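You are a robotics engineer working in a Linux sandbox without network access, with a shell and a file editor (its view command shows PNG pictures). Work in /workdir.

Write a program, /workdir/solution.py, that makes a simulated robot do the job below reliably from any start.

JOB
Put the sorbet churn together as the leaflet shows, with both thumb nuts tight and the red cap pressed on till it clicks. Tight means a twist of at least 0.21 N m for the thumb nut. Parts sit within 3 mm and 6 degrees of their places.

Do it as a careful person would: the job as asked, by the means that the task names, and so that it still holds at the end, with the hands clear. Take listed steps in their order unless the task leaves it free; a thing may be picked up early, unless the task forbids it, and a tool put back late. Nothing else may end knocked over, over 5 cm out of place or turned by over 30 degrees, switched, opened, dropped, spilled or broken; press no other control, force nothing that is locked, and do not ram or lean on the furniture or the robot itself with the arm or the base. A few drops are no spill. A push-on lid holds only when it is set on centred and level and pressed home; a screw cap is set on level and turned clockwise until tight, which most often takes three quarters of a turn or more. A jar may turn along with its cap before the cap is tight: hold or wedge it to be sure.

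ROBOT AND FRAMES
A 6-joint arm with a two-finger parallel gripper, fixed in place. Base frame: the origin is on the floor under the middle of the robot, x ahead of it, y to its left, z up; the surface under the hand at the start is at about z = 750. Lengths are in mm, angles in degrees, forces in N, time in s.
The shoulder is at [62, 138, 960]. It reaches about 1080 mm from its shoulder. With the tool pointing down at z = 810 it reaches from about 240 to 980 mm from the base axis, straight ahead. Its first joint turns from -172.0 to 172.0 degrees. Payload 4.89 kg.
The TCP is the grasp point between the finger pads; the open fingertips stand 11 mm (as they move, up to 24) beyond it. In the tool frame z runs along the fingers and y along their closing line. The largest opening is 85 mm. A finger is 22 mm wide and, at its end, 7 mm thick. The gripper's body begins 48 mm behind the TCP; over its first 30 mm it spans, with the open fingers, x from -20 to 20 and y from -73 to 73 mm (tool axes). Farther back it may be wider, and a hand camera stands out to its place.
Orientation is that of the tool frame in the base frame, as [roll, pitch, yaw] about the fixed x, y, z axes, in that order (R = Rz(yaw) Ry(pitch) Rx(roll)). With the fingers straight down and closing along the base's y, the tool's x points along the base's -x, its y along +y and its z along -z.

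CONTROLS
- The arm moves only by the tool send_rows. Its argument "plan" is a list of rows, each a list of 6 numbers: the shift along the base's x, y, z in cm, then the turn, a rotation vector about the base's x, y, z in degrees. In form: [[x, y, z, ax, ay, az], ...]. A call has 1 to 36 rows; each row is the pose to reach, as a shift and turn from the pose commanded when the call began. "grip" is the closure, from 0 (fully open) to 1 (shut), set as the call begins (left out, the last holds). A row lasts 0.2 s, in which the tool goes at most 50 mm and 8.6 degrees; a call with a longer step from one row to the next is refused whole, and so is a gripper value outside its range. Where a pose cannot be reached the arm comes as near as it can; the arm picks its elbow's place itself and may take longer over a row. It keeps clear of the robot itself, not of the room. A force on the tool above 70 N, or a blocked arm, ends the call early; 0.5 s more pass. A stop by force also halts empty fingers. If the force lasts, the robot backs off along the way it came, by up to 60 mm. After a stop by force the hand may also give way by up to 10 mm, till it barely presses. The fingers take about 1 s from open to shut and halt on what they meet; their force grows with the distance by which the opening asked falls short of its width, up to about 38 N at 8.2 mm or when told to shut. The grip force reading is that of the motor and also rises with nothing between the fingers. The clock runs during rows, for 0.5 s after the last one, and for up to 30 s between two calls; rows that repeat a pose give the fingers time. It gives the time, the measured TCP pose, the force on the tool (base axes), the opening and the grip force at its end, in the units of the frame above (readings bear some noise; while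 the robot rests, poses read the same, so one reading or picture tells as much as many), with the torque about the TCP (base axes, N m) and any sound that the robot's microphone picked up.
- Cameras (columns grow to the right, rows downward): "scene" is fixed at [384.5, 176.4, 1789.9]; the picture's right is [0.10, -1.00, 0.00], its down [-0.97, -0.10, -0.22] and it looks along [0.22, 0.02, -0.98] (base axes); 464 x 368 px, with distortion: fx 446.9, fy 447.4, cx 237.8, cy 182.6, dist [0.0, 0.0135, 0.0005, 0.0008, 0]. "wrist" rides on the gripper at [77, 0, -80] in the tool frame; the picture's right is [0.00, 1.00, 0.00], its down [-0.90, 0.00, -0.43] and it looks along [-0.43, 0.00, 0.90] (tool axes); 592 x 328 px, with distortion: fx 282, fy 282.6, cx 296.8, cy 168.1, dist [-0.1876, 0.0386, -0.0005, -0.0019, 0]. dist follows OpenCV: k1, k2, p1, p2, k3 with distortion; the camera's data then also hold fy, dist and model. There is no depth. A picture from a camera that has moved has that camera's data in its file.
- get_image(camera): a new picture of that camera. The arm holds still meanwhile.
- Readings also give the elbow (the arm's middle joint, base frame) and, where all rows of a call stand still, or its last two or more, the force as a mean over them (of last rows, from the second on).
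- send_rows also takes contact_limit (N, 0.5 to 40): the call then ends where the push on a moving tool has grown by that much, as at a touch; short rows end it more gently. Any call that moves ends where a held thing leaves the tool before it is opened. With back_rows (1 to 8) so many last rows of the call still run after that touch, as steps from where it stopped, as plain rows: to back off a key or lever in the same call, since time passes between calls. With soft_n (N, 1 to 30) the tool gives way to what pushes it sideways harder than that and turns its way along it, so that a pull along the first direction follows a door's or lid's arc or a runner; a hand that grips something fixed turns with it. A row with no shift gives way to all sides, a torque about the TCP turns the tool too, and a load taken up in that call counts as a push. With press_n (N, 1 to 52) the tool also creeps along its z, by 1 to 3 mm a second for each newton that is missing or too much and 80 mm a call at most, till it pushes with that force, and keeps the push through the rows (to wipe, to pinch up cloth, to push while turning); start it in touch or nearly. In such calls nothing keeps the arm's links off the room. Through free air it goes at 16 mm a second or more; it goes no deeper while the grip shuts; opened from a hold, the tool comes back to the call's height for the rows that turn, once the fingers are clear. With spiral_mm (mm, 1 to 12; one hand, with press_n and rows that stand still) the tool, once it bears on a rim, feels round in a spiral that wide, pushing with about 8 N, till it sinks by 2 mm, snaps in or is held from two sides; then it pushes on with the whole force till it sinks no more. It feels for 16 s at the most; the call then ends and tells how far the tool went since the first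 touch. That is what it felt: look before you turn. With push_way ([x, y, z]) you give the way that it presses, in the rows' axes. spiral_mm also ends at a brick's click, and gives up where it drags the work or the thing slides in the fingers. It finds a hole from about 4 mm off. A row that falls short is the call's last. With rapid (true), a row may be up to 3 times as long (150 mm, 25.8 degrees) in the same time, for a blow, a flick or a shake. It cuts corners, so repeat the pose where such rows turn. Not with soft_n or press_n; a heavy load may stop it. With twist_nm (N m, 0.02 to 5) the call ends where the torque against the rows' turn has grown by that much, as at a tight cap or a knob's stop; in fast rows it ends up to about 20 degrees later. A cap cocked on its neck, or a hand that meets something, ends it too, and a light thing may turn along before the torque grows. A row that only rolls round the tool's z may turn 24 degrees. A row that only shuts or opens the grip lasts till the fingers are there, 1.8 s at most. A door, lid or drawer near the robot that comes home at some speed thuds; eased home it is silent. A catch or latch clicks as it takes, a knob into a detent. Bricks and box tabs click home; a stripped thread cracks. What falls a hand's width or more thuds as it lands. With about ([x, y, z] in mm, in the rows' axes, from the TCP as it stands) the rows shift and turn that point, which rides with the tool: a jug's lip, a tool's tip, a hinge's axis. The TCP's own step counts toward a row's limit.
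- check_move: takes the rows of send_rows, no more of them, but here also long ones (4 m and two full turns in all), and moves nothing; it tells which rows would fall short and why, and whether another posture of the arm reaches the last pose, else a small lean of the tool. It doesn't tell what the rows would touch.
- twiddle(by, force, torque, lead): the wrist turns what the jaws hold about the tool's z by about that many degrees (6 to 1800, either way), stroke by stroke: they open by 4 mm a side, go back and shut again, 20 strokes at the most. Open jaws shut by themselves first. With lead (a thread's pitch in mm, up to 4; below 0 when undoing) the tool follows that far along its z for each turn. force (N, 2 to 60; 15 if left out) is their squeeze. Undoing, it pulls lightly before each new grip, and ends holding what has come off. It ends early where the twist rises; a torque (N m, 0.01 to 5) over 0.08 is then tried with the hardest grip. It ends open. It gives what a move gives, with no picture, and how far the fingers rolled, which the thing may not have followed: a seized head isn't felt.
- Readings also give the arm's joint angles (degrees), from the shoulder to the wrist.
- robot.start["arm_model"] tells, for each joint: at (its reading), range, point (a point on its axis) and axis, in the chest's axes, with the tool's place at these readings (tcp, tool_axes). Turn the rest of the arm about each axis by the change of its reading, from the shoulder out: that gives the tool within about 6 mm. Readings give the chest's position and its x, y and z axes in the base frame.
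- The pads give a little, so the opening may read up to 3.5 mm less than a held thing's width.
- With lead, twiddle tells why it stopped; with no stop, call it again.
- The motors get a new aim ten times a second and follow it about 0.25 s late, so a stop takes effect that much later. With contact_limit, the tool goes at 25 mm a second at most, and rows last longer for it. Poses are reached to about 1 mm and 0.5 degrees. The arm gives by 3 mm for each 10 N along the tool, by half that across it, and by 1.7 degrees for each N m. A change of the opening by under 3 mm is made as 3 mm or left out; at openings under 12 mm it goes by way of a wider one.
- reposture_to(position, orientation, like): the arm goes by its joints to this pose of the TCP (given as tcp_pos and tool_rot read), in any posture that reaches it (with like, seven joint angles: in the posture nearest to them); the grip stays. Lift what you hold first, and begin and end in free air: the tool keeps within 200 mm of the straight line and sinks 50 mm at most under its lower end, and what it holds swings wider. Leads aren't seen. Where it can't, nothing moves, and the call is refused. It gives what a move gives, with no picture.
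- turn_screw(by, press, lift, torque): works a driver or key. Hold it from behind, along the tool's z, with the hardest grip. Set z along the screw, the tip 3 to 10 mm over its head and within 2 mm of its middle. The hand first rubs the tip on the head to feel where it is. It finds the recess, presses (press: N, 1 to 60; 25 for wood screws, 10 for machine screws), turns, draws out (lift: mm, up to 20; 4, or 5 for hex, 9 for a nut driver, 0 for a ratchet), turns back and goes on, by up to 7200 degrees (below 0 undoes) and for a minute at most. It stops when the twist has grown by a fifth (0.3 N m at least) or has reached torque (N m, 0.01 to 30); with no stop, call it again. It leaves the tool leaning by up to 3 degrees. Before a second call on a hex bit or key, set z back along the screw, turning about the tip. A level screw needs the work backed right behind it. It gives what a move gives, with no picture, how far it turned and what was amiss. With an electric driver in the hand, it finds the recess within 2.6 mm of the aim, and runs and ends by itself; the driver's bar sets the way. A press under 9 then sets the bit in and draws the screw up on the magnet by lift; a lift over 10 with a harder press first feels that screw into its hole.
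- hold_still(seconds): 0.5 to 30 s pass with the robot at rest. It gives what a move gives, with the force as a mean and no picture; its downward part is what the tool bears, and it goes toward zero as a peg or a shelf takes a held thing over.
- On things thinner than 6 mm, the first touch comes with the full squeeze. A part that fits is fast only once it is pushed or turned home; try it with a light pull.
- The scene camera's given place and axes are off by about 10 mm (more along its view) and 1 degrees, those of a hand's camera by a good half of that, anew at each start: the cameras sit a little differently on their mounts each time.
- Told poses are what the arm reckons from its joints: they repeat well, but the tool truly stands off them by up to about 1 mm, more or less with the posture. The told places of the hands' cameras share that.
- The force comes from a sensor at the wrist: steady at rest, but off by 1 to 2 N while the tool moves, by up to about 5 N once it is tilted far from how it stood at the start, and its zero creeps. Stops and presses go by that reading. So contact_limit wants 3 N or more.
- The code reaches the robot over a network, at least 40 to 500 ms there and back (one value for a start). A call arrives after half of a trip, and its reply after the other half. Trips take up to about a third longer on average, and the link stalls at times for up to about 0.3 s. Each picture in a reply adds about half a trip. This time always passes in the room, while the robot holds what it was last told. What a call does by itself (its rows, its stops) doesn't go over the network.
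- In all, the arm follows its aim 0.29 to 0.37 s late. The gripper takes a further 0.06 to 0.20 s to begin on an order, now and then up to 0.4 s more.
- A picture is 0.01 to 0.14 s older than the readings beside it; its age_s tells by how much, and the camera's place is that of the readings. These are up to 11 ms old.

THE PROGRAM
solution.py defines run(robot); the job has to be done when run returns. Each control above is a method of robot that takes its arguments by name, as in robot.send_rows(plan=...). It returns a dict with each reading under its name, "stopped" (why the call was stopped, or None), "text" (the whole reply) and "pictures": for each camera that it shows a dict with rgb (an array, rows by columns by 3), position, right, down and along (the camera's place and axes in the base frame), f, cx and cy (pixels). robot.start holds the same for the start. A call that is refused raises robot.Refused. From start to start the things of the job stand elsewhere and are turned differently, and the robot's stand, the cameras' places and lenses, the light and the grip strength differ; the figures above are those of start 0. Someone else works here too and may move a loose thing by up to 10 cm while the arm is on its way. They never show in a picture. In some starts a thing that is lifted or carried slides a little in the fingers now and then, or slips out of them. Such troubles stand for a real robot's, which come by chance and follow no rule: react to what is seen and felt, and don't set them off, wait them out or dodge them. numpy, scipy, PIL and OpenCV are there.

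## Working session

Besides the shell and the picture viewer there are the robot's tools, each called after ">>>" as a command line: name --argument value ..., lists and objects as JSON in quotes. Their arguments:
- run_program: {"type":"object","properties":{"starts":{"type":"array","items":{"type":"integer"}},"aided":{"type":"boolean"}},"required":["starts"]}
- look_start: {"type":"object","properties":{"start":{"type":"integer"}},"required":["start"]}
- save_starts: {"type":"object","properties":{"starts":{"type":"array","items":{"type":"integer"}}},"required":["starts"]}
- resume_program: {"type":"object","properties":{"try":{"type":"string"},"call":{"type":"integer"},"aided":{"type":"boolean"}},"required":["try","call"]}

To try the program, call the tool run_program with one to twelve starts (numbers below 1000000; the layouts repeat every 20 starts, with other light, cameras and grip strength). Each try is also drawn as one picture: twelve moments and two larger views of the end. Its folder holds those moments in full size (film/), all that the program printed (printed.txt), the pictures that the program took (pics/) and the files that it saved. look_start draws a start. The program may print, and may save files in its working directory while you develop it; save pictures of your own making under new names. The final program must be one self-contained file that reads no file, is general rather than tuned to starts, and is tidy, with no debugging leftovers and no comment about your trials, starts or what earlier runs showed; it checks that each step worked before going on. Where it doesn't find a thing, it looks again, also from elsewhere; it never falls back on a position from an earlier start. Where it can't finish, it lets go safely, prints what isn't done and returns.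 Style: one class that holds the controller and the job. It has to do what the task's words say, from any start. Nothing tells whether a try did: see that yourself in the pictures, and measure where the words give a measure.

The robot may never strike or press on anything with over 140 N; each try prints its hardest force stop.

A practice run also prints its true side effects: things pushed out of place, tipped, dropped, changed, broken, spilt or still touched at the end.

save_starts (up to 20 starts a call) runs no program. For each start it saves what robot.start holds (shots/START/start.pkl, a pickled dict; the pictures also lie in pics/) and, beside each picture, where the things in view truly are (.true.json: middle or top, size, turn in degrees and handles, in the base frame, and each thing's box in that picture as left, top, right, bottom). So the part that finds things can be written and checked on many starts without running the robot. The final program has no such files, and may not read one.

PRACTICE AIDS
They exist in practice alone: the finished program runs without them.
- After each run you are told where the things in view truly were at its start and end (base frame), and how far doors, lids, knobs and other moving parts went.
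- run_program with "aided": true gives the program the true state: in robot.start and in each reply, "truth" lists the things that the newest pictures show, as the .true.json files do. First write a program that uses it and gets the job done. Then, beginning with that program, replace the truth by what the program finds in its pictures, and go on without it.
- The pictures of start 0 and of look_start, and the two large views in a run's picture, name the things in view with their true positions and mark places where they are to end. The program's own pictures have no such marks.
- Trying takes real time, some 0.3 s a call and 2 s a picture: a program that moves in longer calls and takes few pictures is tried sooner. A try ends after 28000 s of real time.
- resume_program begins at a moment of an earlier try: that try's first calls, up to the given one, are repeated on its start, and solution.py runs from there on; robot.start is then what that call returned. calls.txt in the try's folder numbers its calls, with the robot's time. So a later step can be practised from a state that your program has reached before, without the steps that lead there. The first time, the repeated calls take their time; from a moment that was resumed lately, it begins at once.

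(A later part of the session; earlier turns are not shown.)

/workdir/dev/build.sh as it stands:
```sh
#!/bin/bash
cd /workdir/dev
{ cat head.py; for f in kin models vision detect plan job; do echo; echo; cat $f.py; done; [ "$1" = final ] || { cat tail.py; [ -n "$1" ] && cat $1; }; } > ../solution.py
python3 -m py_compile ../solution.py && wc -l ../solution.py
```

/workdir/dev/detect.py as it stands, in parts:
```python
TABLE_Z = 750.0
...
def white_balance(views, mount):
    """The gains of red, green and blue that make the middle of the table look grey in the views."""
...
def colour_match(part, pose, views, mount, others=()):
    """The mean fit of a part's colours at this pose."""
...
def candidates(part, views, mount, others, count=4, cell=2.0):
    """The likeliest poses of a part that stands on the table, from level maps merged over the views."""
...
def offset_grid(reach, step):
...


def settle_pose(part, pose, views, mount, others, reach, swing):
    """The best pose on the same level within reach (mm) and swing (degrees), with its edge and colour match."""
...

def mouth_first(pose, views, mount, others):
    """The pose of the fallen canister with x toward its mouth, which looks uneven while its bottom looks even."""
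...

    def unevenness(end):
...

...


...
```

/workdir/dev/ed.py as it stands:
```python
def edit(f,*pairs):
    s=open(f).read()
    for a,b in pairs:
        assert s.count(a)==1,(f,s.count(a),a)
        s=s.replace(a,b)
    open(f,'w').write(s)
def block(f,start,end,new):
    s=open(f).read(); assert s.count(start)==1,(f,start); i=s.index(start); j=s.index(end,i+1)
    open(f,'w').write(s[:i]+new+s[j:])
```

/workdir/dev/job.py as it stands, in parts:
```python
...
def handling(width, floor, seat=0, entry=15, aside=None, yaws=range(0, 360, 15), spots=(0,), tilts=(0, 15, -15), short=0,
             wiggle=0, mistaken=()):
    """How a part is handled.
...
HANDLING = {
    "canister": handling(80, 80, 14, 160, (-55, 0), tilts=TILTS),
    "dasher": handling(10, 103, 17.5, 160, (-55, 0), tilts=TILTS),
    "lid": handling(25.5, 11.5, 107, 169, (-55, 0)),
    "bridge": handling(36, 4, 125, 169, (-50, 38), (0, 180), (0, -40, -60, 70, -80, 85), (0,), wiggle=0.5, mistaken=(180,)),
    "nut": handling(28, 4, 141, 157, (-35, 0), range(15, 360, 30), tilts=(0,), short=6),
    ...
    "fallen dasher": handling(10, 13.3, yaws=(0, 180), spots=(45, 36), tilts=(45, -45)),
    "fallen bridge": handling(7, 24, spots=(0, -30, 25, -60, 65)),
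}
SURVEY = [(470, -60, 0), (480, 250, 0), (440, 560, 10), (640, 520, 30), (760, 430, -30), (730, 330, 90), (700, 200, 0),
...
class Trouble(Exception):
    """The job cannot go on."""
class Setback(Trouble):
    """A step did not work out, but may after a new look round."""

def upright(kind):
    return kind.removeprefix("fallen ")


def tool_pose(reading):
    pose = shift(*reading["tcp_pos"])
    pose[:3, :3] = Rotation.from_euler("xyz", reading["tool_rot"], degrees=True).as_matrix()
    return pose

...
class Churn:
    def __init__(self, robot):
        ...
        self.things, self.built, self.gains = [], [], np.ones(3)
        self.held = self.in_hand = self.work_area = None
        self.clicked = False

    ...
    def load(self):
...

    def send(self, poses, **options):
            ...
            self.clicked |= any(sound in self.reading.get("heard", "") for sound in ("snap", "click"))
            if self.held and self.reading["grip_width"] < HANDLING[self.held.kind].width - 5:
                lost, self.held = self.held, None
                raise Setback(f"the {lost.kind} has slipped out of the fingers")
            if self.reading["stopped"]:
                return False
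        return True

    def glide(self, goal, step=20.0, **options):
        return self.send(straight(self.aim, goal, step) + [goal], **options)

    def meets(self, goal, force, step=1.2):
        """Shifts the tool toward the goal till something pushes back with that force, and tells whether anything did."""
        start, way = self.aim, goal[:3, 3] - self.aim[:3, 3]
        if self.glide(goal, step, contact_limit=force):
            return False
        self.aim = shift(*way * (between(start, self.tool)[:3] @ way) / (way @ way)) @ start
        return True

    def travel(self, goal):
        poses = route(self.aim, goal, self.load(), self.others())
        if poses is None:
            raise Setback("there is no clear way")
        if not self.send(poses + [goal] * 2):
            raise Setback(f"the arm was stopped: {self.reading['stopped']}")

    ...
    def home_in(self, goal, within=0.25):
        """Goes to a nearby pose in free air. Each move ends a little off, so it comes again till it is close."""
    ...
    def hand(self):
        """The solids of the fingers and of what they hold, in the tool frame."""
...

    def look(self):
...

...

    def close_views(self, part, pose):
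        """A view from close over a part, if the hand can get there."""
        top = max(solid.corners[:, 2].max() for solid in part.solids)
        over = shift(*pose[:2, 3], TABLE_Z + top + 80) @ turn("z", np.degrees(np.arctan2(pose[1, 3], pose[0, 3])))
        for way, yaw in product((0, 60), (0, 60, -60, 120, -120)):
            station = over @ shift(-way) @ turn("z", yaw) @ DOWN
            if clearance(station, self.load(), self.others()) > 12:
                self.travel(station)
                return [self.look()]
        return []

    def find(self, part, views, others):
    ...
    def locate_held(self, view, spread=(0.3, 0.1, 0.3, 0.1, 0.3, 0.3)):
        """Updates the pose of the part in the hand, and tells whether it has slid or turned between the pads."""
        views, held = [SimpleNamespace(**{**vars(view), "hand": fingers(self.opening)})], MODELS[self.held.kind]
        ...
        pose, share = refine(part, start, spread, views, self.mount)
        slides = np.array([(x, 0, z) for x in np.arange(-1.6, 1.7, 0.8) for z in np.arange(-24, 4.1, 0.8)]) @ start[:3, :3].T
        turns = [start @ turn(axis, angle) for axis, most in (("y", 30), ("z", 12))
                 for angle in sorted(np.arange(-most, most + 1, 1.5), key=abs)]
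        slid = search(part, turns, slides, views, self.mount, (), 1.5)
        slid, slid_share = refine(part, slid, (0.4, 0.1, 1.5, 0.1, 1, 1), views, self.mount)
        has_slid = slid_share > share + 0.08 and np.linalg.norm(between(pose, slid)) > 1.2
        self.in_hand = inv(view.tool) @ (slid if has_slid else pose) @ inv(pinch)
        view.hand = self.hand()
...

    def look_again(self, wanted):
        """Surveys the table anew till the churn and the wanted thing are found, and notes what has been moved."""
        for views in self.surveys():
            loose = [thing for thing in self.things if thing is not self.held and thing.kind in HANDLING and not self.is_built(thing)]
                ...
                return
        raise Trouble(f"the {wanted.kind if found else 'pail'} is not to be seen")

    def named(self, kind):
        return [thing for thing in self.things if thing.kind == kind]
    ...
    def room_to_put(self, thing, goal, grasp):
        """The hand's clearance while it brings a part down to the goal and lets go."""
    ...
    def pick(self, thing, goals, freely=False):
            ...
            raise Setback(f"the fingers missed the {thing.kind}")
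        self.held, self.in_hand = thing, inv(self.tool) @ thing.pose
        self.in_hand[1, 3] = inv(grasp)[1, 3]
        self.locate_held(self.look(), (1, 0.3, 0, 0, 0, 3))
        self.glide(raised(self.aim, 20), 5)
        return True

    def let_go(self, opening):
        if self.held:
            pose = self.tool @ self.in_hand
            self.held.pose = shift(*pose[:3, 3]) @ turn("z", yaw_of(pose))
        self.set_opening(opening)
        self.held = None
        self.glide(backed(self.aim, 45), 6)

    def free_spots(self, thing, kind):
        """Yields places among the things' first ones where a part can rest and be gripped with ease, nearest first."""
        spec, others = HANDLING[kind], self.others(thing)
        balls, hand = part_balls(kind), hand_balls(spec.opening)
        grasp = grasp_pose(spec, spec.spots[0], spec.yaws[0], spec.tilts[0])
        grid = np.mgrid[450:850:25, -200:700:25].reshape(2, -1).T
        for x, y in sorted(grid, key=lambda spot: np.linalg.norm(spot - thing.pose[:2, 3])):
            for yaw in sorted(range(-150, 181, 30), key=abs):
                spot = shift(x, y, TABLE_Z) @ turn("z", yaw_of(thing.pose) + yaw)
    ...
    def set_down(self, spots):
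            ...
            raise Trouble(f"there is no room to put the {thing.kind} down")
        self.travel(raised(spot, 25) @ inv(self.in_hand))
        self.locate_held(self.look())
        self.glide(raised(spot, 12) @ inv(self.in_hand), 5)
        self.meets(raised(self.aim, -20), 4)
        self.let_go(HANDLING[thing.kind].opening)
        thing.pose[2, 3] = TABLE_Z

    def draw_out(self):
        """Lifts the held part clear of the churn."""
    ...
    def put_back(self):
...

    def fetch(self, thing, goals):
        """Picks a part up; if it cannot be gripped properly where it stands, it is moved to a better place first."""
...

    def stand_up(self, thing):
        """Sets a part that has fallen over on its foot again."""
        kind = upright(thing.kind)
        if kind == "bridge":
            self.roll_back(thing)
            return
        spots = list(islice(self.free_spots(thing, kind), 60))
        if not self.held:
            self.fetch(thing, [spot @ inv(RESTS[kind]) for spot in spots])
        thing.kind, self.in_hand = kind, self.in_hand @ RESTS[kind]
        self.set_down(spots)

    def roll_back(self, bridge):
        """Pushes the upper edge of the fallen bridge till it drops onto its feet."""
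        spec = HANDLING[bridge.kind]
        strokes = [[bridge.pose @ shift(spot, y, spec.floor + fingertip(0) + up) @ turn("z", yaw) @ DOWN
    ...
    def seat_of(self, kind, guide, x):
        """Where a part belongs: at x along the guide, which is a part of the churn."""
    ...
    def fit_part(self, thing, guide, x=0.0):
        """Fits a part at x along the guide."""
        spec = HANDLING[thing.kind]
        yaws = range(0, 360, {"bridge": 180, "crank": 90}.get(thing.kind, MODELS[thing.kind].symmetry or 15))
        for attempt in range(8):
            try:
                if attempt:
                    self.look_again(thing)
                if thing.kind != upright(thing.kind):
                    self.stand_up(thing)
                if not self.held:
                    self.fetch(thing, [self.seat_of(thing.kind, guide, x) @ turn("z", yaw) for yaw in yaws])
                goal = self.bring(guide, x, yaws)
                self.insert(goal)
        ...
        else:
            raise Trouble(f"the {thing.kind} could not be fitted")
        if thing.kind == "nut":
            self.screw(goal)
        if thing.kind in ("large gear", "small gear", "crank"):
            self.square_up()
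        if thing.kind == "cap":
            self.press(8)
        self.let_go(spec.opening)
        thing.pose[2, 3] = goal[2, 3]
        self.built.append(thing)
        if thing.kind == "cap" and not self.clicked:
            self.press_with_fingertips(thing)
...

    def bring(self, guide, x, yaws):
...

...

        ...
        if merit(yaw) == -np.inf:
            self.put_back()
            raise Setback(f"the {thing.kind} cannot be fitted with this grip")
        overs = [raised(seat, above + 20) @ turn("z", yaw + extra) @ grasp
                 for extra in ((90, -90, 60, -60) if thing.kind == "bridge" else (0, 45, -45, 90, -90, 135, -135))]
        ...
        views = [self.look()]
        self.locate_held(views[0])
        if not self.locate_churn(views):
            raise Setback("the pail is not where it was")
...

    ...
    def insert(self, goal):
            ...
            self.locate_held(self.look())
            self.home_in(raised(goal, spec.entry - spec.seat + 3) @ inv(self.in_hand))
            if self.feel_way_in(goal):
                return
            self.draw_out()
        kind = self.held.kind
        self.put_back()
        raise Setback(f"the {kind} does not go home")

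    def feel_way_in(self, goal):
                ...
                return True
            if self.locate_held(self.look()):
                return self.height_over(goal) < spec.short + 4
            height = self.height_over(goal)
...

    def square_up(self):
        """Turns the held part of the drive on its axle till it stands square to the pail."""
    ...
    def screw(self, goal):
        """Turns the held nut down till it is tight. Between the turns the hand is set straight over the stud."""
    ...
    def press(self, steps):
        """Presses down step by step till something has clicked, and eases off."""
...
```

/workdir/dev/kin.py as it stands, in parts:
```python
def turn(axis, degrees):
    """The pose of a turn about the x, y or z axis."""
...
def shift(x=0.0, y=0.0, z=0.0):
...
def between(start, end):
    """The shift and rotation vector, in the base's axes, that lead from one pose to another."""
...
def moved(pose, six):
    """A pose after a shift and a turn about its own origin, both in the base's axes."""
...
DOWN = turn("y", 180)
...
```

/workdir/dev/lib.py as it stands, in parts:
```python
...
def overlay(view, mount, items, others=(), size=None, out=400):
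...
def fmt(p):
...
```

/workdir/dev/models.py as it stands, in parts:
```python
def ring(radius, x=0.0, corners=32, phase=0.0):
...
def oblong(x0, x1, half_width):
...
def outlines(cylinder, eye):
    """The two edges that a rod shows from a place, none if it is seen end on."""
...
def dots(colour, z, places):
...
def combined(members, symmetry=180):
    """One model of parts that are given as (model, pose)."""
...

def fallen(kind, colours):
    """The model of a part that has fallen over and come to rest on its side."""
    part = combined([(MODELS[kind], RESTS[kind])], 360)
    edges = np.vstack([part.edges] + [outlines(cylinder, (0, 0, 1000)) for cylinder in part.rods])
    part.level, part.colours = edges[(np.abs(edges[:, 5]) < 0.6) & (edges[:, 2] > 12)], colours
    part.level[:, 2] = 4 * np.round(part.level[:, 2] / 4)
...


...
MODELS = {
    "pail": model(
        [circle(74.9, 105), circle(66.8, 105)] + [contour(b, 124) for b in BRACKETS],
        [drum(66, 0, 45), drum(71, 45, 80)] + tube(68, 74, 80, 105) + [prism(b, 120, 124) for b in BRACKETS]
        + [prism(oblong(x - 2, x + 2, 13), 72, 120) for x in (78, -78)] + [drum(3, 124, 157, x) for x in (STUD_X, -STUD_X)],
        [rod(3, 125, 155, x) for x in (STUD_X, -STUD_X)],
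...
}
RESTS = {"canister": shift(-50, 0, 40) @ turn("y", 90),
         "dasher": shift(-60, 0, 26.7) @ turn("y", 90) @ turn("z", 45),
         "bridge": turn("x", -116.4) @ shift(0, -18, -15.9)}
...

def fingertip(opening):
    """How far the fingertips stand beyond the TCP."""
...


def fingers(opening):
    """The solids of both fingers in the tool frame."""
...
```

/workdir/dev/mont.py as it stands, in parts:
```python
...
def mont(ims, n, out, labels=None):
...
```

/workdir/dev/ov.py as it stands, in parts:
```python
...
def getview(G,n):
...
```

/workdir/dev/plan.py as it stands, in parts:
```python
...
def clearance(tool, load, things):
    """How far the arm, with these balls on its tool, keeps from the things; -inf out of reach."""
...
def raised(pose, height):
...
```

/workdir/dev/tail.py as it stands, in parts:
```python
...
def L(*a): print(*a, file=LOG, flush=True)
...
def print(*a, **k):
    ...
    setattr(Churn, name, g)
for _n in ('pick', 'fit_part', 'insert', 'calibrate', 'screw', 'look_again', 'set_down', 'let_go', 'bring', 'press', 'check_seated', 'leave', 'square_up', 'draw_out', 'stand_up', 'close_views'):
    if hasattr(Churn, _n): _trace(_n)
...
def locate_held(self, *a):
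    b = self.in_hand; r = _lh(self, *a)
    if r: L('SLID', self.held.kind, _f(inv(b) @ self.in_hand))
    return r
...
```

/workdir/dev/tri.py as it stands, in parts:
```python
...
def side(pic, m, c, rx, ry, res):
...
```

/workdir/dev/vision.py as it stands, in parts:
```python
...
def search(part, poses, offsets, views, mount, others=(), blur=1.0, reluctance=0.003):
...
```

```bash
cd /workdir/dev; mkdir -p old/v22; cp head.py kin.py models.py vision.py detect.py plan.py job.py tail.py old/v22/
cat > e.py <<'E'
from ed import *
edit('models.py',
('''def fallen(kind, colours):
    """The model of a part that has fallen over and come to rest on its side."""
    part = combined([(MODELS[kind], RESTS[kind])], 360)
''','''def upright(kind):
    return kind.removeprefix("fallen ").removeprefix("balanced ")


def lying(kind, colours):
    """The model of a part that has fallen over and come to rest on its side."""
    part = combined([(MODELS[upright(kind)], RESTS[kind])], 360)
'''))
block('models.py','RESTS = {','def fingertip','''RESTS = {"fallen canister": shift(-50, 0, 40) @ turn("y", 90),
         "fallen dasher": shift(-60, 0, 26.7) @ turn("y", 90) @ turn("z", 45),
         "balanced dasher": shift(-60, 0, 36.1) @ turn("y", 90),
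         "fallen bridge": turn("x", -116.4) @ shift(0, -18, -15.9),
         "fallen small gear": shift(-25, 0, 18) @ turn("y", 104.2)}
MODELS.update({kind: lying(kind, colours) for kind, colours in {
    "fallen canister": [dots("grey", 78, oblong(-30, 30, 10))],
    "fallen dasher": [dots("busy", 40, ring(14, -20)), dots("grey", 32, [(x, 0) for x in range(25, 60, 3)])],
    "balanced dasher": [dots("busy", 50, ring(14, -20)), dots("grey", 41, [(x, 0) for x in range(25, 60, 3)])],
    "fallen bridge": [dots("green", 33.5, [(x, 12.9) for x in range(-95, 96, 5)])],
    "fallen small gear": [dots("busy", 24, ring(8, -16, 12)), dots("grey", 22, ring(4, 0, 12))],
}.items()})


''')
edit('detect.py',
('''def mouth_first(''','''def slid_pose(part, pose, views, mount, sideways, down, swing):
    """The best pose of a gripped part that may have slid and swung by so much, and the share of its edges in place."""
    slides = np.array([(x, 0, z) for x in np.arange(-sideways, sideways + 0.1, 0.8) for z in np.arange(-down, 4.1, 0.8)])
    turns = [pose @ turn(axis, angle) for axis, most in (("y", swing), ("z", 0.4 * swing))
             for angle in sorted(np.arange(-most, most + 1, 1.5), key=abs)]
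    pose = search(part, turns, slides @ pose[:3, :3].T, views, mount, (), 1.5, 0.09 / swing)
    return refine(part, pose, (0.4, 0.1, 1.5, 0.1, 1, 1), views, mount)


def mouth_first('''))
edit('job.py',
('''def upright(kind):
    return kind.removeprefix("fallen ")


''',''),
('''    "fallen bridge": handling(7, 24, spots=(0, -30, 25, -60, 65)),
''','''    "balanced dasher": handling(10, 22.7, yaws=(0, 180), spots=(45, 36), tilts=(45, -45)),
    "fallen bridge": handling(7, 24, spots=(0, -30, 25, -60, 65)),
    "fallen small gear": handling(18.5, 1, yaws=(0, 180), tilts=(50, -50)),
'''),
('self.held = self.in_hand = self.work_area = None','self.held = self.in_hand = self.held_width = self.work_area = None'),
('''            if self.held and self.reading["grip_width"] < HANDLING[self.held.kind].width - 5:
                lost, self.held = self.held, None
                raise Setback(f"the {lost.kind} has slipped out of the fingers")
            if self.reading["stopped"]:
                return False
        return True
''','''            if self.held:
                self.check_grip()
            if self.reading["stopped"]:
                return False
        return True

    def check_grip(self):
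        """Notices when the held part has gone, or has slid on till the fingers hold it by a thinner place."""
        thing, gone = self.held, "left the tool" in (self.reading["stopped"] or "")
        if gone or self.reading["grip_width"] < self.held_width - 5:
            self.held_width = self.reading["grip_width"]
            if gone or not self.locate_held(self.look()):
                self.held = None
            raise Setback(f"the {thing.kind} has slipped {'in' if self.held else 'out of'} the fingers")
'''),
('''        """A view from close over a part, if the hand can get there."""
        top = max(solid.corners[:, 2].max() for solid in part.solids)
        over = shift(*pose[:2, 3], TABLE_Z + top + 80) @ turn("z", np.degrees(np.arctan2(pose[1, 3], pose[0, 3])))
        for way, yaw in product((0, 60), (0, 60, -60, 120, -120)):
            station = over @ shift(-way) @ turn("z", yaw) @ DOWN
            if clearance(station, self.load(), self.others()) > 12:
                self.travel(station)
                return [self.look()]
        return []
''','''        """So many views from close over a part, as far as the hand can get there."""
        top, views = max(solid.corners[:, 2].max() for solid in part.solids), []
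        over = shift(*pose[:3, 3] + (0, 0, top + 80)) @ turn("z", np.degrees(np.arctan2(pose[1, 3], pose[0, 3])))
        for way, yaw in product((0, 60), (0, 60, -60, 120, -120)):
            station = over @ shift(-way) @ turn("z", yaw) @ DOWN
            if len(views) < count and clearance(station, self.load(), self.others()) > 12:
                self.travel(station)
                views.append(self.look())
        return views
'''),
('def close_views(self, part, pose):','def close_views(self, part, pose, count=1):'),
('''        slides = np.array([(x, 0, z) for x in np.arange(-1.6, 1.7, 0.8) for z in np.arange(-24, 4.1, 0.8)]) @ start[:3, :3].T
        turns = [start @ turn(axis, angle) for axis, most in (("y", 30), ("z", 12))
                 for angle in sorted(np.arange(-most, most + 1, 1.5), key=abs)]
        slid = search(part, turns, slides, views, self.mount, (), 1.5)
        slid, slid_share = refine(part, slid, (0.4, 0.1, 1.5, 0.1, 1, 1), views, self.mount)
        has_slid = slid_share > share + 0.08 and np.linalg.norm(between(pose, slid)) > 1.2
''','''        slid, slid_share = slid_pose(part, start, views, self.mount, 1.6, 24, 30)
        if max(share, slid_share) < 0.42:
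            slid, slid_share = slid_pose(part, start, views, self.mount, 16, 36, 90)
        has_slid = slid_share > max(share + 0.08, 0.36) and np.linalg.norm(between(pose, slid)) > 1.2
'''),
('''        """Surveys the table anew till the churn and the wanted thing are found, and notes what has been moved."""
''','''        """Surveys the table anew and notes what has been moved; tells whether the wanted thing was found."""
'''),
('''                return
        raise Trouble(f"the {wanted.kind if found else 'pail'} is not to be seen")
''','''                return True
        if not found:
            raise Trouble("the pail is not to be seen")
        return False

    def look_at_seat(self, thing, seat):
        """Tells whether a part has dropped onto its place in the churn, and if so notes its pose."""
        kind = upright(thing.kind)
        part, others, rise = MODELS[kind], self.others(thing), min(HANDLING[kind].entry - HANDLING[kind].seat, 45)
        views = self.close_views(part, raised(seat, rise), 3)
        offsets = np.vstack([offset_grid(3, 1.0) + (0, 0, height) for height in np.arange(0, rise + 1)])
        turns = [seat @ turn("z", yaw) for yaw in np.arange(0, max(part.symmetry, 1), 3)]
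        pose = search(part, turns, offsets, views, self.mount, others, reluctance=0)
        pose, share = refine(part, pose, (1, 1, 1, 0, 0, 2), views, self.mount, others)
        if share < 0.35 or colour_match(part, pose, views, self.mount, others) < 0.2:
            return False
        thing.kind, thing.pose = kind, pose
        return True
'''),
('''        self.held, self.in_hand = thing, inv(self.tool) @ thing.pose
''','''        self.held, self.in_hand, self.held_width = thing, inv(self.tool) @ thing.pose, spec.width
'''),
('''        self.glide(raised(self.aim, 20), 5)
        return True
''','''        if thing.pose[2, 3] > TABLE_Z + 5:
            self.draw_out()
        else:
            self.glide(raised(self.aim, 20), 5)
        return True
'''),
('''            self.fetch(thing, [spot @ inv(RESTS[kind]) for spot in spots])
        thing.kind, self.in_hand = kind, self.in_hand @ RESTS[kind]
''','''            self.fetch(thing, [spot @ inv(RESTS[thing.kind]) for spot in spots])
        thing.kind, self.in_hand = kind, self.in_hand @ RESTS[thing.kind]
'''),
('''        spec = HANDLING[thing.kind]
        yaws = range(0, 360, {"bridge": 180, "crank": 90}.get(thing.kind, MODELS[thing.kind].symmetry or 15))
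        for attempt in range(8):
            try:
                if attempt:
                    self.look_again(thing)
                if thing.kind != upright(thing.kind):
                    self.stand_up(thing)
                if not self.held:
                    self.fetch(thing, [self.seat_of(thing.kind, guide, x) @ turn("z", yaw) for yaw in yaws])
''','''        kind = upright(thing.kind)
        yaws = range(0, 360, {"bridge": 180, "crank": 90}.get(kind, MODELS[kind].symmetry or 15))
        for attempt in range(8):
            try:
                if self.held:
                    self.draw_out()
                if attempt and not (self.look_again(thing) or self.look_at_seat(thing, self.seat_of(kind, guide, x))):
                    raise Trouble(f"the {kind} is not to be seen")
                if thing.kind != kind:
                    self.stand_up(thing)
                if not self.held:
                    self.fetch(thing, [self.seat_of(kind, guide, x) @ turn("z", yaw) for yaw in yaws])
'''),
('''            raise Trouble(f"the {thing.kind} could not be fitted")
        if thing.kind == "nut":
            self.screw(goal)
        if thing.kind in ("large gear", "small gear", "crank"):
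            self.square_up()
        if thing.kind == "cap":
            self.press(8)
        self.let_go(spec.opening)
''','''            raise Trouble(f"the {kind} could not be fitted")
        if kind == "nut":
            self.screw(goal)
        if kind in ("large gear", "small gear", "crank"):
            self.square_up()
        if kind == "cap":
            self.press(8)
        self.let_go(HANDLING[kind].opening)
'''),
('if thing.kind == "cap" and not self.clicked:','if kind == "cap" and not self.clicked:'),
('''            self.home_in(raised(goal, spec.entry - spec.seat + 3) @ inv(self.in_hand))
''','''            if self.room_to_put(self.held, goal, inv(self.in_hand)) < 0:
                break
            start = raised(goal, spec.entry - spec.seat + 3) @ inv(self.in_hand)
            if np.linalg.norm(between(self.aim, start)[3:]) > 10:
                self.travel(raised(start, 9))
            self.home_in(start)
'''),
)
edit('tail.py',("'stand_up', 'close_views')","'stand_up', 'close_views', 'look_at_seat')"))
E
python3 e.py && ./build.sh && cat lib.py | head -40; grep -n "def screw" -A16 job.py | head -5; grep -n "^#31[3-8]" ../runs/031_start85/log.txt | cut -c1-170
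```

```text
1552 ../solution.py
import os, sys, json, glob, time, pickle
D = os.path.dirname(os.path.abspath(__file__))
for f in ('head', 'kin', 'models', 'vision', 'detect', 'plan', 'job'):
    if os.path.exists(f'{D}/{f}.py'): exec(compile(open(f'{D}/{f}.py').read(), f'{D}/{f}.py', 'exec'))
from mont import mont, up
from tri import loadpics
NAMES = {'churn pail': 'pail', 'churn canister': 'canister', 'churn dasher': 'dasher', 'canister lid': 'lid', 'gear bridge': 'bridge', 'thumb nut': 'nut', 'shaft cap': 'cap', 'churn crank': 'crank', 'large gear': 'large gear', 'small gear': 'small gear', 'leaflet': 'leaflet'}
TOLD = shift(77, 0, -79.4); _a = np.radians(25.45)
TOLD[:3, :3] = np.array([[0, 1, 0], [-np.cos(_a), 0, -np.sin(_a)], [-np.sin(_a), 0, np.cos(_a)]]).T
def truth(start):
    seen = {}
    for c in ('scene', 'wrist'):
        for t in json.load(open(f'{D}/../shots/{start % 20}/pics/000_{c}.true.json'))['things']:
            seen[(t['name'], tuple(t['centre']))] = t
    return [(NAMES[t['name']], tpose(t)) for t in seen.values()]
def tpose(t):
    p = shift(*t['centre'][:2], t['foot_top_z'][0]) @ turn('z', t['yaw'])
    return p @ shift(-26.5) if t['name'] == 'churn crank' else p
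def overlay(view, mount, items, others=(), size=None, out=400):
    px = []
    for name, pose in items:
        pts, _ = visible_edges(MODELS[name] if isinstance(name, str) else name, pose, view, mount, others)
        px.append(project(view.lens, apply(inv(view.tool @ mount) @ pose, pts)))
    px = np.vstack(px)
    c = (px.min(0) + px.max(0)) / 2 if len(px) else np.array([296, 164]); size = size or (max(np.ptp(px, axis=0)) + 24 if len(px) else 300)
    s = out / size; M = np.array([[-s, 0, out / 2 + s * c[0]], [0, -s, out / 2 + s * c[1]]])
    im = cv2.warpAffine(view.rgb, M, (out, out), flags=cv2.INTER_CUBIC).clip(0, 255).astype(np.uint8)
    for q in px @ M[:, :2].T + M[:, 2]: cv2.circle(im, (int(q[0] * 16), int(q[1] * 16)), 14, (255, 0, 255), -1, cv2.LINE_AA, 4)
    return im
def fmt(p):
    return np.r_[p[:3, 3], Rotation.from_matrix(p[:3, :3]).as_euler('xyz', degrees=True)].round(2)
np.set_printoptions(suppress=True, linewidth=200)
592:    def screw(self, goal):
593-        """Turns the held nut down till it is tight. Between the turns the hand is set straight over the stud."""
594-        x, y = (self.tool @ self.in_hand)[:2, 3]
595-        lowest, to_go = (goal @ inv(self.in_hand))[2, 3], self.height_over(goal)
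596-        for torque in (0.3, 0.3, 0.3, 0.3, 0.3, 0.3, 0.27, 0.25):
621:#313 t891.2 2r[0.0,0.0,0.0,0.0,0.0,0.0] {'grip': 0.9} p=657.8,148.4,789.0 r=180.0,-0.2,62.4 F=-0.6,-0.7,-0.1 T=0.11,-0.10,0.00 w=18.5 mean force: [-0.28, -0.69, -0.11
622:#314 t892.2 2r[0.0,0.0,0.0,0.0,0.0,0.0]  p=657.8,148.4,789.0 r=180.0,-0.2,62.4 F=-0.2,-0.8,-0.2 T=0.14,-0.05,0.01 w=18.5 mean force: [-0.26, -0.67, -0.12] | joints al
626:#316 t894.6 6r[0.0,0.0,20.0,0.0,0.0,0.0]  p=658.2,148.5,810.5 r=180.0,-0.2,62.4 F=-1.7,-0.5,9.9 T=0.26,0.01,0.03 w=12.8 joints allow a turn about the tool's z of: [50
629:#317 t899.5 20r[-247.5,-200.2,235.9,0.1,0.1,117.7]  p=410.3,-51.5,1045.2 r=179.8,0.2,-179.9 F=0.1,-0.5,-1.3 T=0.10,-0.01,-0.01 w=10.0 joints allow a turn about the to
630:#318 t901.0 4r[59.4,-8.7,0.0,0.0,0.0,0.0]  p=469.9,-59.8,1044.6 r=179.9,0.0,179.9 F=-0.7,-0.8,-1.5 T=0.10,-0.11,-0.01 w=10.0 mean force: [-0.13, -0.69, -1.29] | joint
```

```bash
cd /workdir/dev; cat > t35.py <<'E'
from ov import *
G=load('031_start88')
for k in (246,250):
    F=G['fits'][k]; v=getview(G,F['views'][-1]); v.hand=fingers(18); t=time.time()
    p,s=slid_pose(F['parts'][0],F['before'][0],[v],F['mount'],16,36,90); print(k,fmt(inv(F['before'][0])@p),round(s,2),time.time()-t)
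for run,first,base in (('031_start88',353,'small gear'),('031_start89',77,'dasher')):
    G=load(run); ns=[n for n in sorted(G['views']) if n>first][:9]; views=[getview(G,n) for n in ns]
    g=white_balance(views,G['fits'][-1]['mount'])
    for v in views: v.rgb*=g
    F=[F for F in G['fits'] if len(F['others'])>=10 and max(F['views'])<=ns[-1]+40][-1]
    others=[o for o in F['others'] if upright(o[0])!=base]
    for kind in [k for k in MODELS if upright(k)==base]:
        part=MODELS[kind]
        ms=[settle_pose(part,p,views,F['mount'],others,12,6) for p in candidates(part,views,F['mount'],others)]
        print(kind,[(fmt(p)[[0,1,5]].round().tolist(),round(a,2),round(b,2)) for p,a,b in ms])
E
python3 t35.py
```

```text
246 [-14.43   0.02   2.39  -0.01  -1.75   0.21] 0.37 4.447049140930176
250 [ -9.63   0.02   4.23   0.02 -22.6   -0.05] 0.27 4.24128270149231
small gear [([408.0, -281.0, 1.0], np.float64(0.21), np.float32(0.62)), ([735.0, 490.0, 49.0], np.float64(0.23), np.float32(0.91)), ([726.0, 458.0, 0.0], np.float64(0.18), np.float32(0.85)), ([409.0, -251.0, -1.0], np.float64(0.17), np.float32(0.67))]
fallen small gear [([707.0, 480.0, -174.0], np.float64(0.17), np.float32(0.94)), ([746.0, 456.0, 18.0], np.float64(0.16), np.float32(0.88)), ([749.0, 483.0, 5.0], np.float64(0.2), np.float32(0.94)), ([733.0, 430.0, 148.0], np.float64(0.12), np.float32(0.9))]
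dasher [([896.0, 603.0, 61.0], np.float64(0.28), np.float32(0.88)), ([883.0, 582.0, 61.0], np.float64(0.24), np.float32(0.83)), ([882.0, 578.0, 65.0], np.float64(0.23), np.float32(0.85)), ([902.0, 627.0, 74.0], np.float64(0.16), np.float32(0.88))]
fallen dasher [([905.0, 603.0, 64.0], np.float64(0.33), np.float32(0.8)), ([924.0, 622.0, 70.0], np.float64(0.32), np.float32(0.86)), ([885.0, 618.0, 52.0], np.float64(0.32), np.float32(0.85)), ([895.0, 583.0, 66.0], np.float64(0.34), np.float32(0.76))]
balanced dasher [([884.0, 580.0, -118.0], np.float64(0.46), np.float32(0.88)), ([903.0, 616.0, 62.0], np.float64(0.75), np.float32(0.85)), ([883.0, 578.0, -118.0], np.float64(0.44), np.float32(0.87)), ([906.0, 621.0, 62.0], np.float64(0.63), np.float32(0.86))]
```

```bash
cd /workdir/dev; cat > t36.py <<'E'
from ov import *
G=load('031_start88'); ims=[]
for k in (246,250):
    F=G['fits'][k]; v=getview(G,F['views'][-1]); v.hand=fingers(18); part=F['parts'][0]; b=F['before'][0]
    res=[]
    sl=np.array([(x,0,z) for x in np.arange(-20,20.1,1) for z in np.arange(-30,20.1,1)])@b[:3,:3].T
    for a in range(-90,91,6):
        p=search(part,[b@turn('y',a)],sl,[v],F['mount'],(),1.5,0); p,s=refine(part,p,(0.4,0.1,1.5,0.1,1,1),[v],F['mount']); res.append((s,a,p))
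    res.sort(key=lambda r:-r[0]); print([(round(s,2),fmt(inv(b)@p)[[0,2,4]].round().tolist()) for s,a,p in res[:6]])
    for r in res[:3]: ims.append(overlay(v,F['mount'],[(part,r[2])],size=130,out=400))
mont(ims,3,f'{D}/../pics/a.png')
E
python3 t36.py
```

```text
[(np.float64(0.35), [-14.0, 1.0, -0.0]), (np.float64(0.35), [-16.0, 18.0, -6.0]), (np.float64(0.34), [-3.0, -2.0, -30.0]), (np.float64(0.29), [8.0, 20.0, -90.0]), (np.float64(0.29), [-1.0, 9.0, 78.0]), (np.float64(0.28), [1.0, -1.0, -48.0])]
[(np.float64(0.34), [10.0, -24.0, -36.0]), (np.float64(0.31), [18.0, -30.0, -41.0]), (np.float64(0.3), [-9.0, 10.0, -30.0]), (np.float64(0.29), [-11.0, 2.0, -18.0]), (np.float64(0.28), [-5.0, 10.0, -48.0]), (np.float64(0.27), [-11.0, -2.0, -12.0])]
```

View /workdir/pics/a.png

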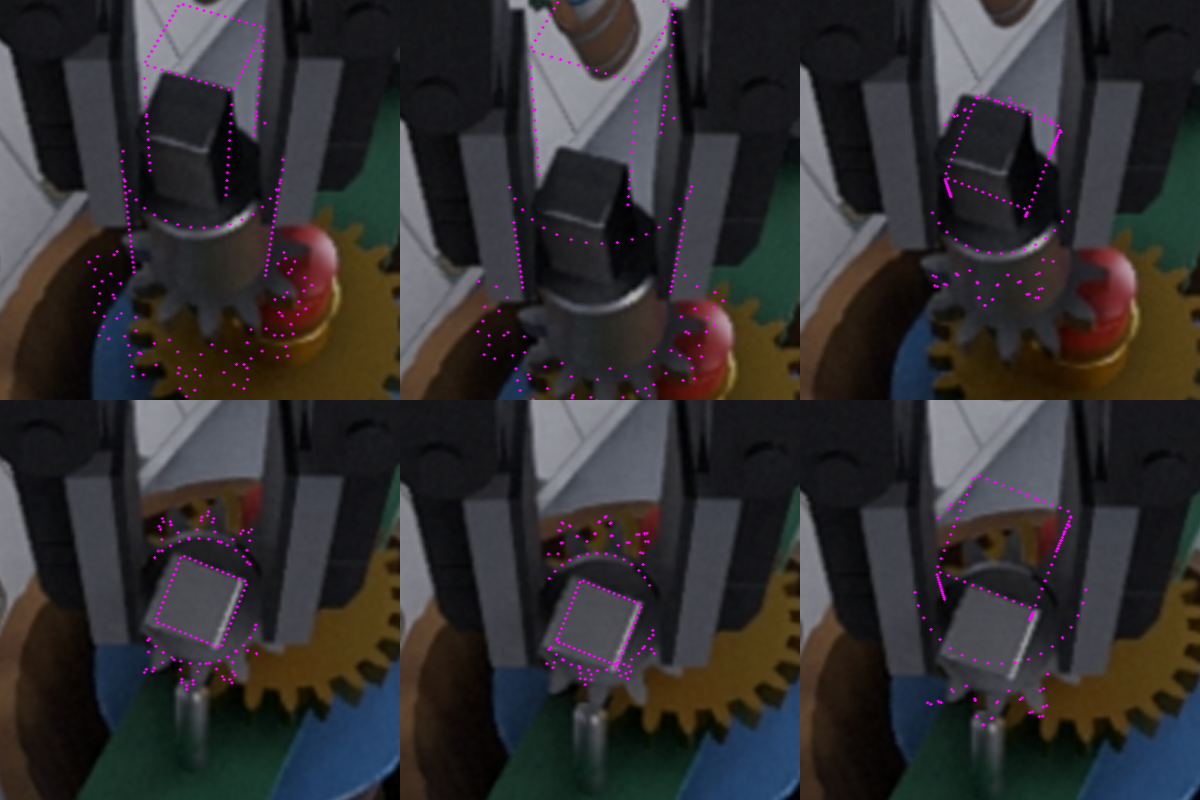

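```bash
cd /workdir/dev; cat > t36.py <<'E'
from ov import *
G=load('031_start88'); ims=[]
for k,angles in ((246,(0,-8,-16)),(250,(-30,-38,-46))):
    F=G['fits'][k]; v=getview(G,F['views'][-1]); v.hand=fingers(18); part=F['parts'][0]; b=F['before'][0]
    res=[]
    sl=np.array([(x,0,z) for x in np.arange(-4,4.1,1) for z in np.arange(-2,2.1,1)])@b[:3,:3].T
    for a,z,yaw in product(angles,range(-20,-5,4),(-8,0,8)):
        p=search(part,[b@shift(z=-8)@turn('y',a)@shift(z=z+8)@turn('z',yaw)],sl,[v],F['mount'],(),1.5,0); p,s=refine(part,p,(2,0.1,2,0.1,4,4),[v],F['mount']); res.append((s,a,p))
    res.sort(key=lambda r:-r[0]); print([(round(float(s),2),fmt(inv(b)@p)[[0,2,4,5]].round().tolist()) for s,a,p in res[:6]])
    for r in res[:2]: ims.append(overlay(v,F['mount'],[(part,r[2])],size=130,out=400))
mont(ims,4,f'{D}/../pics/a.png')
E
python3 t36.py
```

```text
[(0.34, [6.0, -22.0, -16.0, 8.0]), (0.32, [2.0, -22.0, -10.0, 0.0]), (0.31, [-1.0, -13.0, -17.0, -10.0]), (0.31, [0.0, -15.0, -16.0, -9.0]), (0.31, [-3.0, -10.0, -17.0, -10.0]), (0.31, [5.0, -21.0, -16.0, -8.0])]
[(0.42, [7.0, -19.0, -37.0, 8.0]), (0.41, [13.0, -15.0, -45.0, -6.0]), (0.41, [5.0, -17.0, -38.0, 8.0]), (0.4, [10.0, -12.0, -44.0, -5.0]), (0.4, [5.0, -16.0, -38.0, 7.0]), (0.4, [4.0, -14.0, -37.0, 8.0])]
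```

View /workdir/pics/a.png

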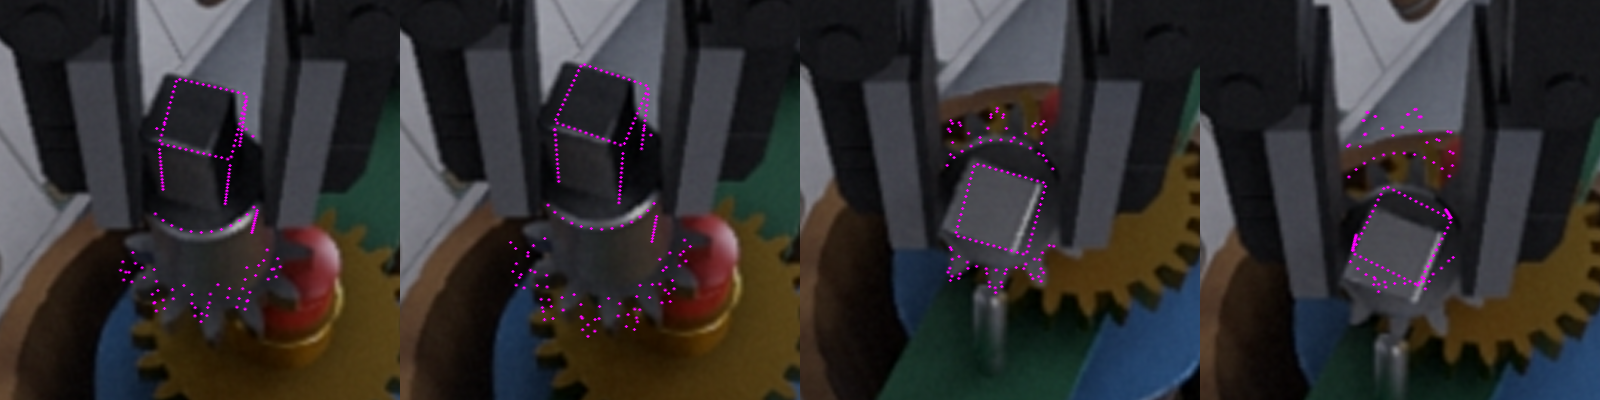

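```bash
cd /workdir/dev; cp old/v22/detect.py detect.py
cat > e.py <<'E'
from ed import *
block('job.py','    def check_grip(self):','    def glide(','''    def check_grip(self):
        """Notices when the held part has gone, or has slid on till the fingers hold it by a thinner place."""
        if "left the tool" in (self.reading["stopped"] or ""):
            lost, self.held = self.held, None
            raise Setback(f"the {lost.kind} has slipped out of the fingers")
        if self.reading["grip_width"] < self.held_width - 5:
            self.held_width = self.reading["grip_width"]
            self.start_over("has slid in the fingers")

''')
block('job.py','        slid, slid_share = slid_pose(part, start, views, self.mount, 1.6','    def look_again(','''        slides = np.array([(x, 0, z) for x in np.arange(-1.6, 1.7, 0.8) for z in np.arange(-24, 4.1, 0.8)]) @ start[:3, :3].T
        turns = [start @ turn(axis, angle) for axis, most in (("y", 30), ("z", 12))
                 for angle in sorted(np.arange(-most, most + 1, 1.5), key=abs)]
        slid = search(part, turns, slides, views, self.mount, (), 1.5)
        slid, slid_share = refine(part, slid, (0.4, 0.1, 1.5, 0.1, 1, 1), views, self.mount)
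        if max(share, slid_share) < 0.33:
            return np.inf
        way = np.linalg.norm(between(pose, slid))
        has_slid = slid_share > share + 0.08 and way > 1.2
        self.in_hand = inv(view.tool) @ (slid if has_slid else pose) @ inv(pinch)
        view.hand = self.hand()
        return way * has_slid

    def follow_held(self, view):
        """Tells whether the held part has slid a little. If it has slid far, it is put down to be gripped anew."""
        way = self.locate_held(view)
        if way > 12:
            self.start_over("has slid in the fingers")
        return way > 0

''')
edit('job.py',
('''"""Updates the pose of the part in the hand, and tells whether it has slid or turned between the pads."""''',
 '''"""Updates the pose of the part in the hand; returns how far it has slid or turned, infinity if it is not made out."""'''),
('''        self.travel(raised(spot, 25) @ inv(self.in_hand))
        self.locate_held(self.look())
        self.glide(raised(spot, 12) @ inv(self.in_hand), 5)
        self.meets(raised(self.aim, -20), 4)
''','''        self.travel(raised(spot, 35) @ inv(self.in_hand))
        self.locate_held(self.look())
        self.glide(raised(spot, 30) @ inv(self.in_hand), 5)
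        self.meets(raised(self.aim, -38), 4)
'''),
('''    def fetch(self, thing, goals):''','''    def start_over(self, why):
        kind = self.held.kind
        self.put_back()
        raise Setback(f"the {kind} {why}")

    def fetch(self, thing, goals):'''),
('''            self.put_back()
            raise Setback(f"the {thing.kind} cannot be fitted with this grip")
''','''            self.start_over("cannot be fitted with this grip")
'''),
('''        self.locate_held(views[0])
''','''        self.follow_held(views[0])
'''),
('''            self.locate_held(self.look())
            if self.room_to_put(self.held, goal, inv(self.in_hand)) < 0:
                break
            start = raised(goal, spec.entry - spec.seat + 3) @ inv(self.in_hand)
            if np.linalg.norm(between(self.aim, start)[3:]) > 10:
                self.travel(raised(start, 9))
            self.home_in(start)
''','''            self.follow_held(self.look())
            if self.room_to_put(self.held, goal, inv(self.in_hand)) < 0:
                break
            self.home_in(raised(goal, spec.entry - spec.seat + 3) @ inv(self.in_hand))
'''),
('''        kind = self.held.kind
        self.put_back()
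        raise Setback(f"the {kind} does not go home")
''','''        self.start_over("does not go home")
'''),
('            if self.locate_held(self.look()):\n','            if self.follow_held(self.look()):\n'),
)
edit('tail.py',("if r: L('SLID', self.held.kind,","if r: L('SLID', round(r, 1), self.held.kind,"))
E
python3 e.py && ./build.sh
cat > t35.py <<'E'
from ov import *
run,first,base='031_start88',353,'small gear'
G=load(run); ns=[n for n in sorted(G['views']) if n>first][:27]; views=[getview(G,n) for n in ns]
F=[F for F in G['fits'] if len(F['others'])>=10][-1]
g=white_balance(views[:9],F['mount'])
for v in views: v.rgb*=g
others=[o for o in F['others'] if upright(o[0])!=base]
part=MODELS['fallen small gear']; p=shift(734.2,474.5,750)@turn('z',-83); ims=[]
print(len(part.level),len(part.edges),sorted(set(part.level[:,2])))
for v in views[:12]:
    q,s,c=settle_pose(part,p,[v],F['mount'],others,2,4); print(v.n,fmt(q)[[0,1,5]],round(s,2),round(c,2))
    if s>0.15: ims.append(overlay(v,F['mount'],[(part,q)],size=90,out=300))
mont(ims,4,f'{D}/../pics/a.png')
E
python3 t35.py
```

```text
1554 ../solution.py
72 280 [np.float64(12.0), np.float64(16.0), np.float64(20.0), np.float64(24.0), np.float64(28.0), np.float64(32.0)]
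354 [735.25 474.43 -83.15] 0.52 0.8
356 [733.1  474.84 -78.47] 0.49 0.78
358 [734.2 474.5 -83. ] 0.0 0.0
360 [735.03 474.31 -82.93] 0.38 0.74
362 [734.59 474.15 -81.27] 0.31 0.7
364 [736.23 473.92 -85.11] 0.56 0.8
366 [733.77 474.05 -82.71] 0.43 0.79
368 [734.2 474.5 -83. ] 0.0 0.0
370 [733.61 474.02 -83.06] 0.39 0.0
373 [734.53 474.59 -82.32] 0.4 0.77
376 [734.2 474.5 -83. ] 0.0 0.0
378 [734.2 474.5 -83. ] 0.0 0.0
```

View /workdir/pics/a.png

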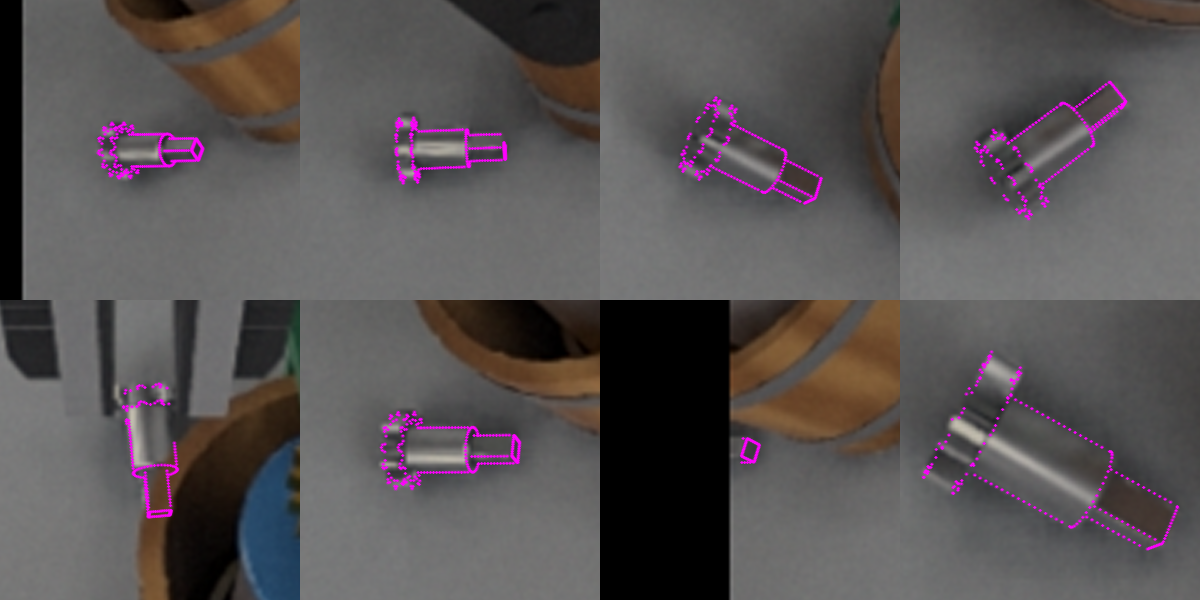

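```bash
cd /workdir/dev; cat > t35.py <<'E'
from ov import *
run,first,base='031_start88',353,'small gear'
G=load(run); ns=[n for n in sorted(G['views']) if n>first][:9]; views=[getview(G,n) for n in ns]
F=[F for F in G['fits'] if len(F['others'])>=10][-1]
g=white_balance(views[:9],F['mount'])
for v in views: v.rgb*=g
others=[o for o in F['others'] if upright(o[0])!=base]
for low in (12,4):
  for name,cols in (('a',[dots("busy", 24, ring(8, -16, 12)), dots("grey", 22, ring(4, 0, 12))]),
     ('b',[dots("busy", 20, [(x,y) for x in (-22,-18) for y in range(-15,16,5)]), dots("busy", 10, [(x,y) for x in range(10,29,3) for y in (-5,0,5)]), dots("grey", 22, ring(4, 0, 12))]),
     ('c',[dots("busy", 16, [(x,y) for x in range(-22,29,3) for y in (-4,0,4)]), dots("grey", 22, ring(4, 0, 12))])):
    part=lying('fallen small gear',cols)
    e=np.vstack([part.edges]+[outlines(c,(0,0,1000)) for c in part.rods]); part.level=e[(np.abs(e[:,5])<.6)&(e[:,2]>low)]; part.level[:,2]=4*np.round(part.level[:,2]/4)
    ms=[settle_pose(part,p,views,F['mount'],others,12,6) for p in candidates(part,views,F['mount'],others)]
    print(low,name,[(fmt(p)[[0,1,5]].round().tolist(),round(float(a),2)) for p,a,b in ms])
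E
python3 t35.py
```

```text
12 a [([707.0, 480.0, -174.0], 0.17), ([746.0, 456.0, 18.0], 0.16), ([749.0, 483.0, 5.0], 0.2), ([733.0, 430.0, 148.0], 0.13)]
12 b [([748.0, 451.0, 130.0], 0.2), ([734.0, 474.0, -82.0], 0.43), ([731.0, 499.0, -68.0], 0.2), ([746.0, 480.0, 2.0], 0.22)]
12 c [([729.0, 473.0, -68.0], 0.31), ([747.0, 452.0, 130.0], 0.2), ([738.0, 501.0, -65.0], 0.17), ([732.0, 431.0, 144.0], 0.14)]
4 a [([736.0, 474.0, -85.0], 0.42), ([707.0, 479.0, -172.0], 0.17), ([733.0, 430.0, 147.0], 0.13), ([746.0, 455.0, 11.0], 0.15)]
4 b [([736.0, 474.0, -85.0], 0.42), ([732.0, 497.0, -73.0], 0.24), ([747.0, 452.0, 129.0], 0.21), ([409.0, -273.0, 90.0], 0.14)]
4 c [([728.0, 473.0, -67.0], 0.3), ([742.0, 474.0, -100.0], 0.31), ([738.0, 502.0, -68.0], 0.16), ([747.0, 452.0, 129.0], 0.21)]
```

```bash
cd /workdir/dev; cat > e.py <<'E'
from ed import *
edit('models.py',
('''[dots("busy", 24, ring(8, -16, 12)), dots("grey", 22, ring(4, 0, 12))],''',
 '''[dots("busy", 20, list(product((-22, -18), range(-15, 16, 5)))),
                          dots("busy", 10, list(product(range(10, 29, 3), (-5, 0, 5)))), dots("grey", 22, ring(4, corners=12))],'''),
('(edges[:, 2] > 12)], colours','(edges[:, 2] > 0.15 * edges[:, 2].max())], colours'))
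E
python3 e.py; python3 mkres.py 031_start88 353 'small gear' && ./build.sh x7.py
```

```text
1575 ../solution.py
```

>>> resume_program --try "031_start88" --call 353

```text
start 88: the program ran to its end; ended at 1670 s after 286 calls; force stops 0; side effects: none; picture: runs/032_start88/film.png
truly, at the start (base frame, mm): churn pail middle [804.0, 375.0, 828.0], turned -84.0 degrees; churn canister middle [898.0, 554.0, 800.0], turned -120.0 degrees; churn dasher middle [771.0, 666.0, 825.0], turned -80.0 degrees; canister lid middle [637.0, 606.0, 762.0], turned -96.0 degrees; gear bridge middle [613.0, 315.0, 773.0], turned 100.0 degrees; large gear middle [810.0, 187.0, 760.0], turned -83.0 degrees; small gear middle [711.0, 136.0, 778.0], turned -15.0 degrees; churn crank middle [592.0, 111.0, 772.0], turned -96.0 degrees; thumb nut middle [679.0, 484.0, 758.0], turned 62.0 degrees; thumb nut middle [844.0, 10.0, 758.0], turned 37.0 degrees; shaft cap middle [880.0, 233.0, 757.0], turned 12.0 degrees
truly, at the end (base frame, mm): churn pail middle [803.0, 375.0, 828.0], turned -84.0 degrees; churn canister middle [803.0, 376.0, 814.0], turned -42.0 degrees; canister lid middle [803.0, 376.0, 869.0], turned -105.0 degrees; gear bridge middle [803.0, 376.0, 898.0], turned 96.0 degrees; large gear middle [803.0, 377.0, 901.0], turned 5.0 degrees; small gear middle [735.0, 472.0, 762.0], turned -86.0 degrees; churn crank middle [592.0, 111.0, 772.0], turned -96.0 degrees; thumb nut middle [794.0, 463.0, 899.0], turned 115.0 degrees; thumb nut middle [813.0, 288.0, 899.0], turned 57.0 degrees; shaft cap middle [803.0, 377.0, 918.0], turned -163.0 degrees
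Trying again: the fingers missed the fallen small gear.
Trying again: the fingers missed the fallen small gear.
Trying again: the fingers missed the fallen small gear.
Trying again: the fingers missed the fallen small gear.
Trying again: the fingers missed the fallen small gear.
Trying again: the fingers missed the fallen small gear.
Trying again: the fingers missed the fallen small gear.
Trying again: the fingers missed the fallen small gear.
Not done: the small gear could not be fitted. Not fitted: crank, fallen small gear.
```

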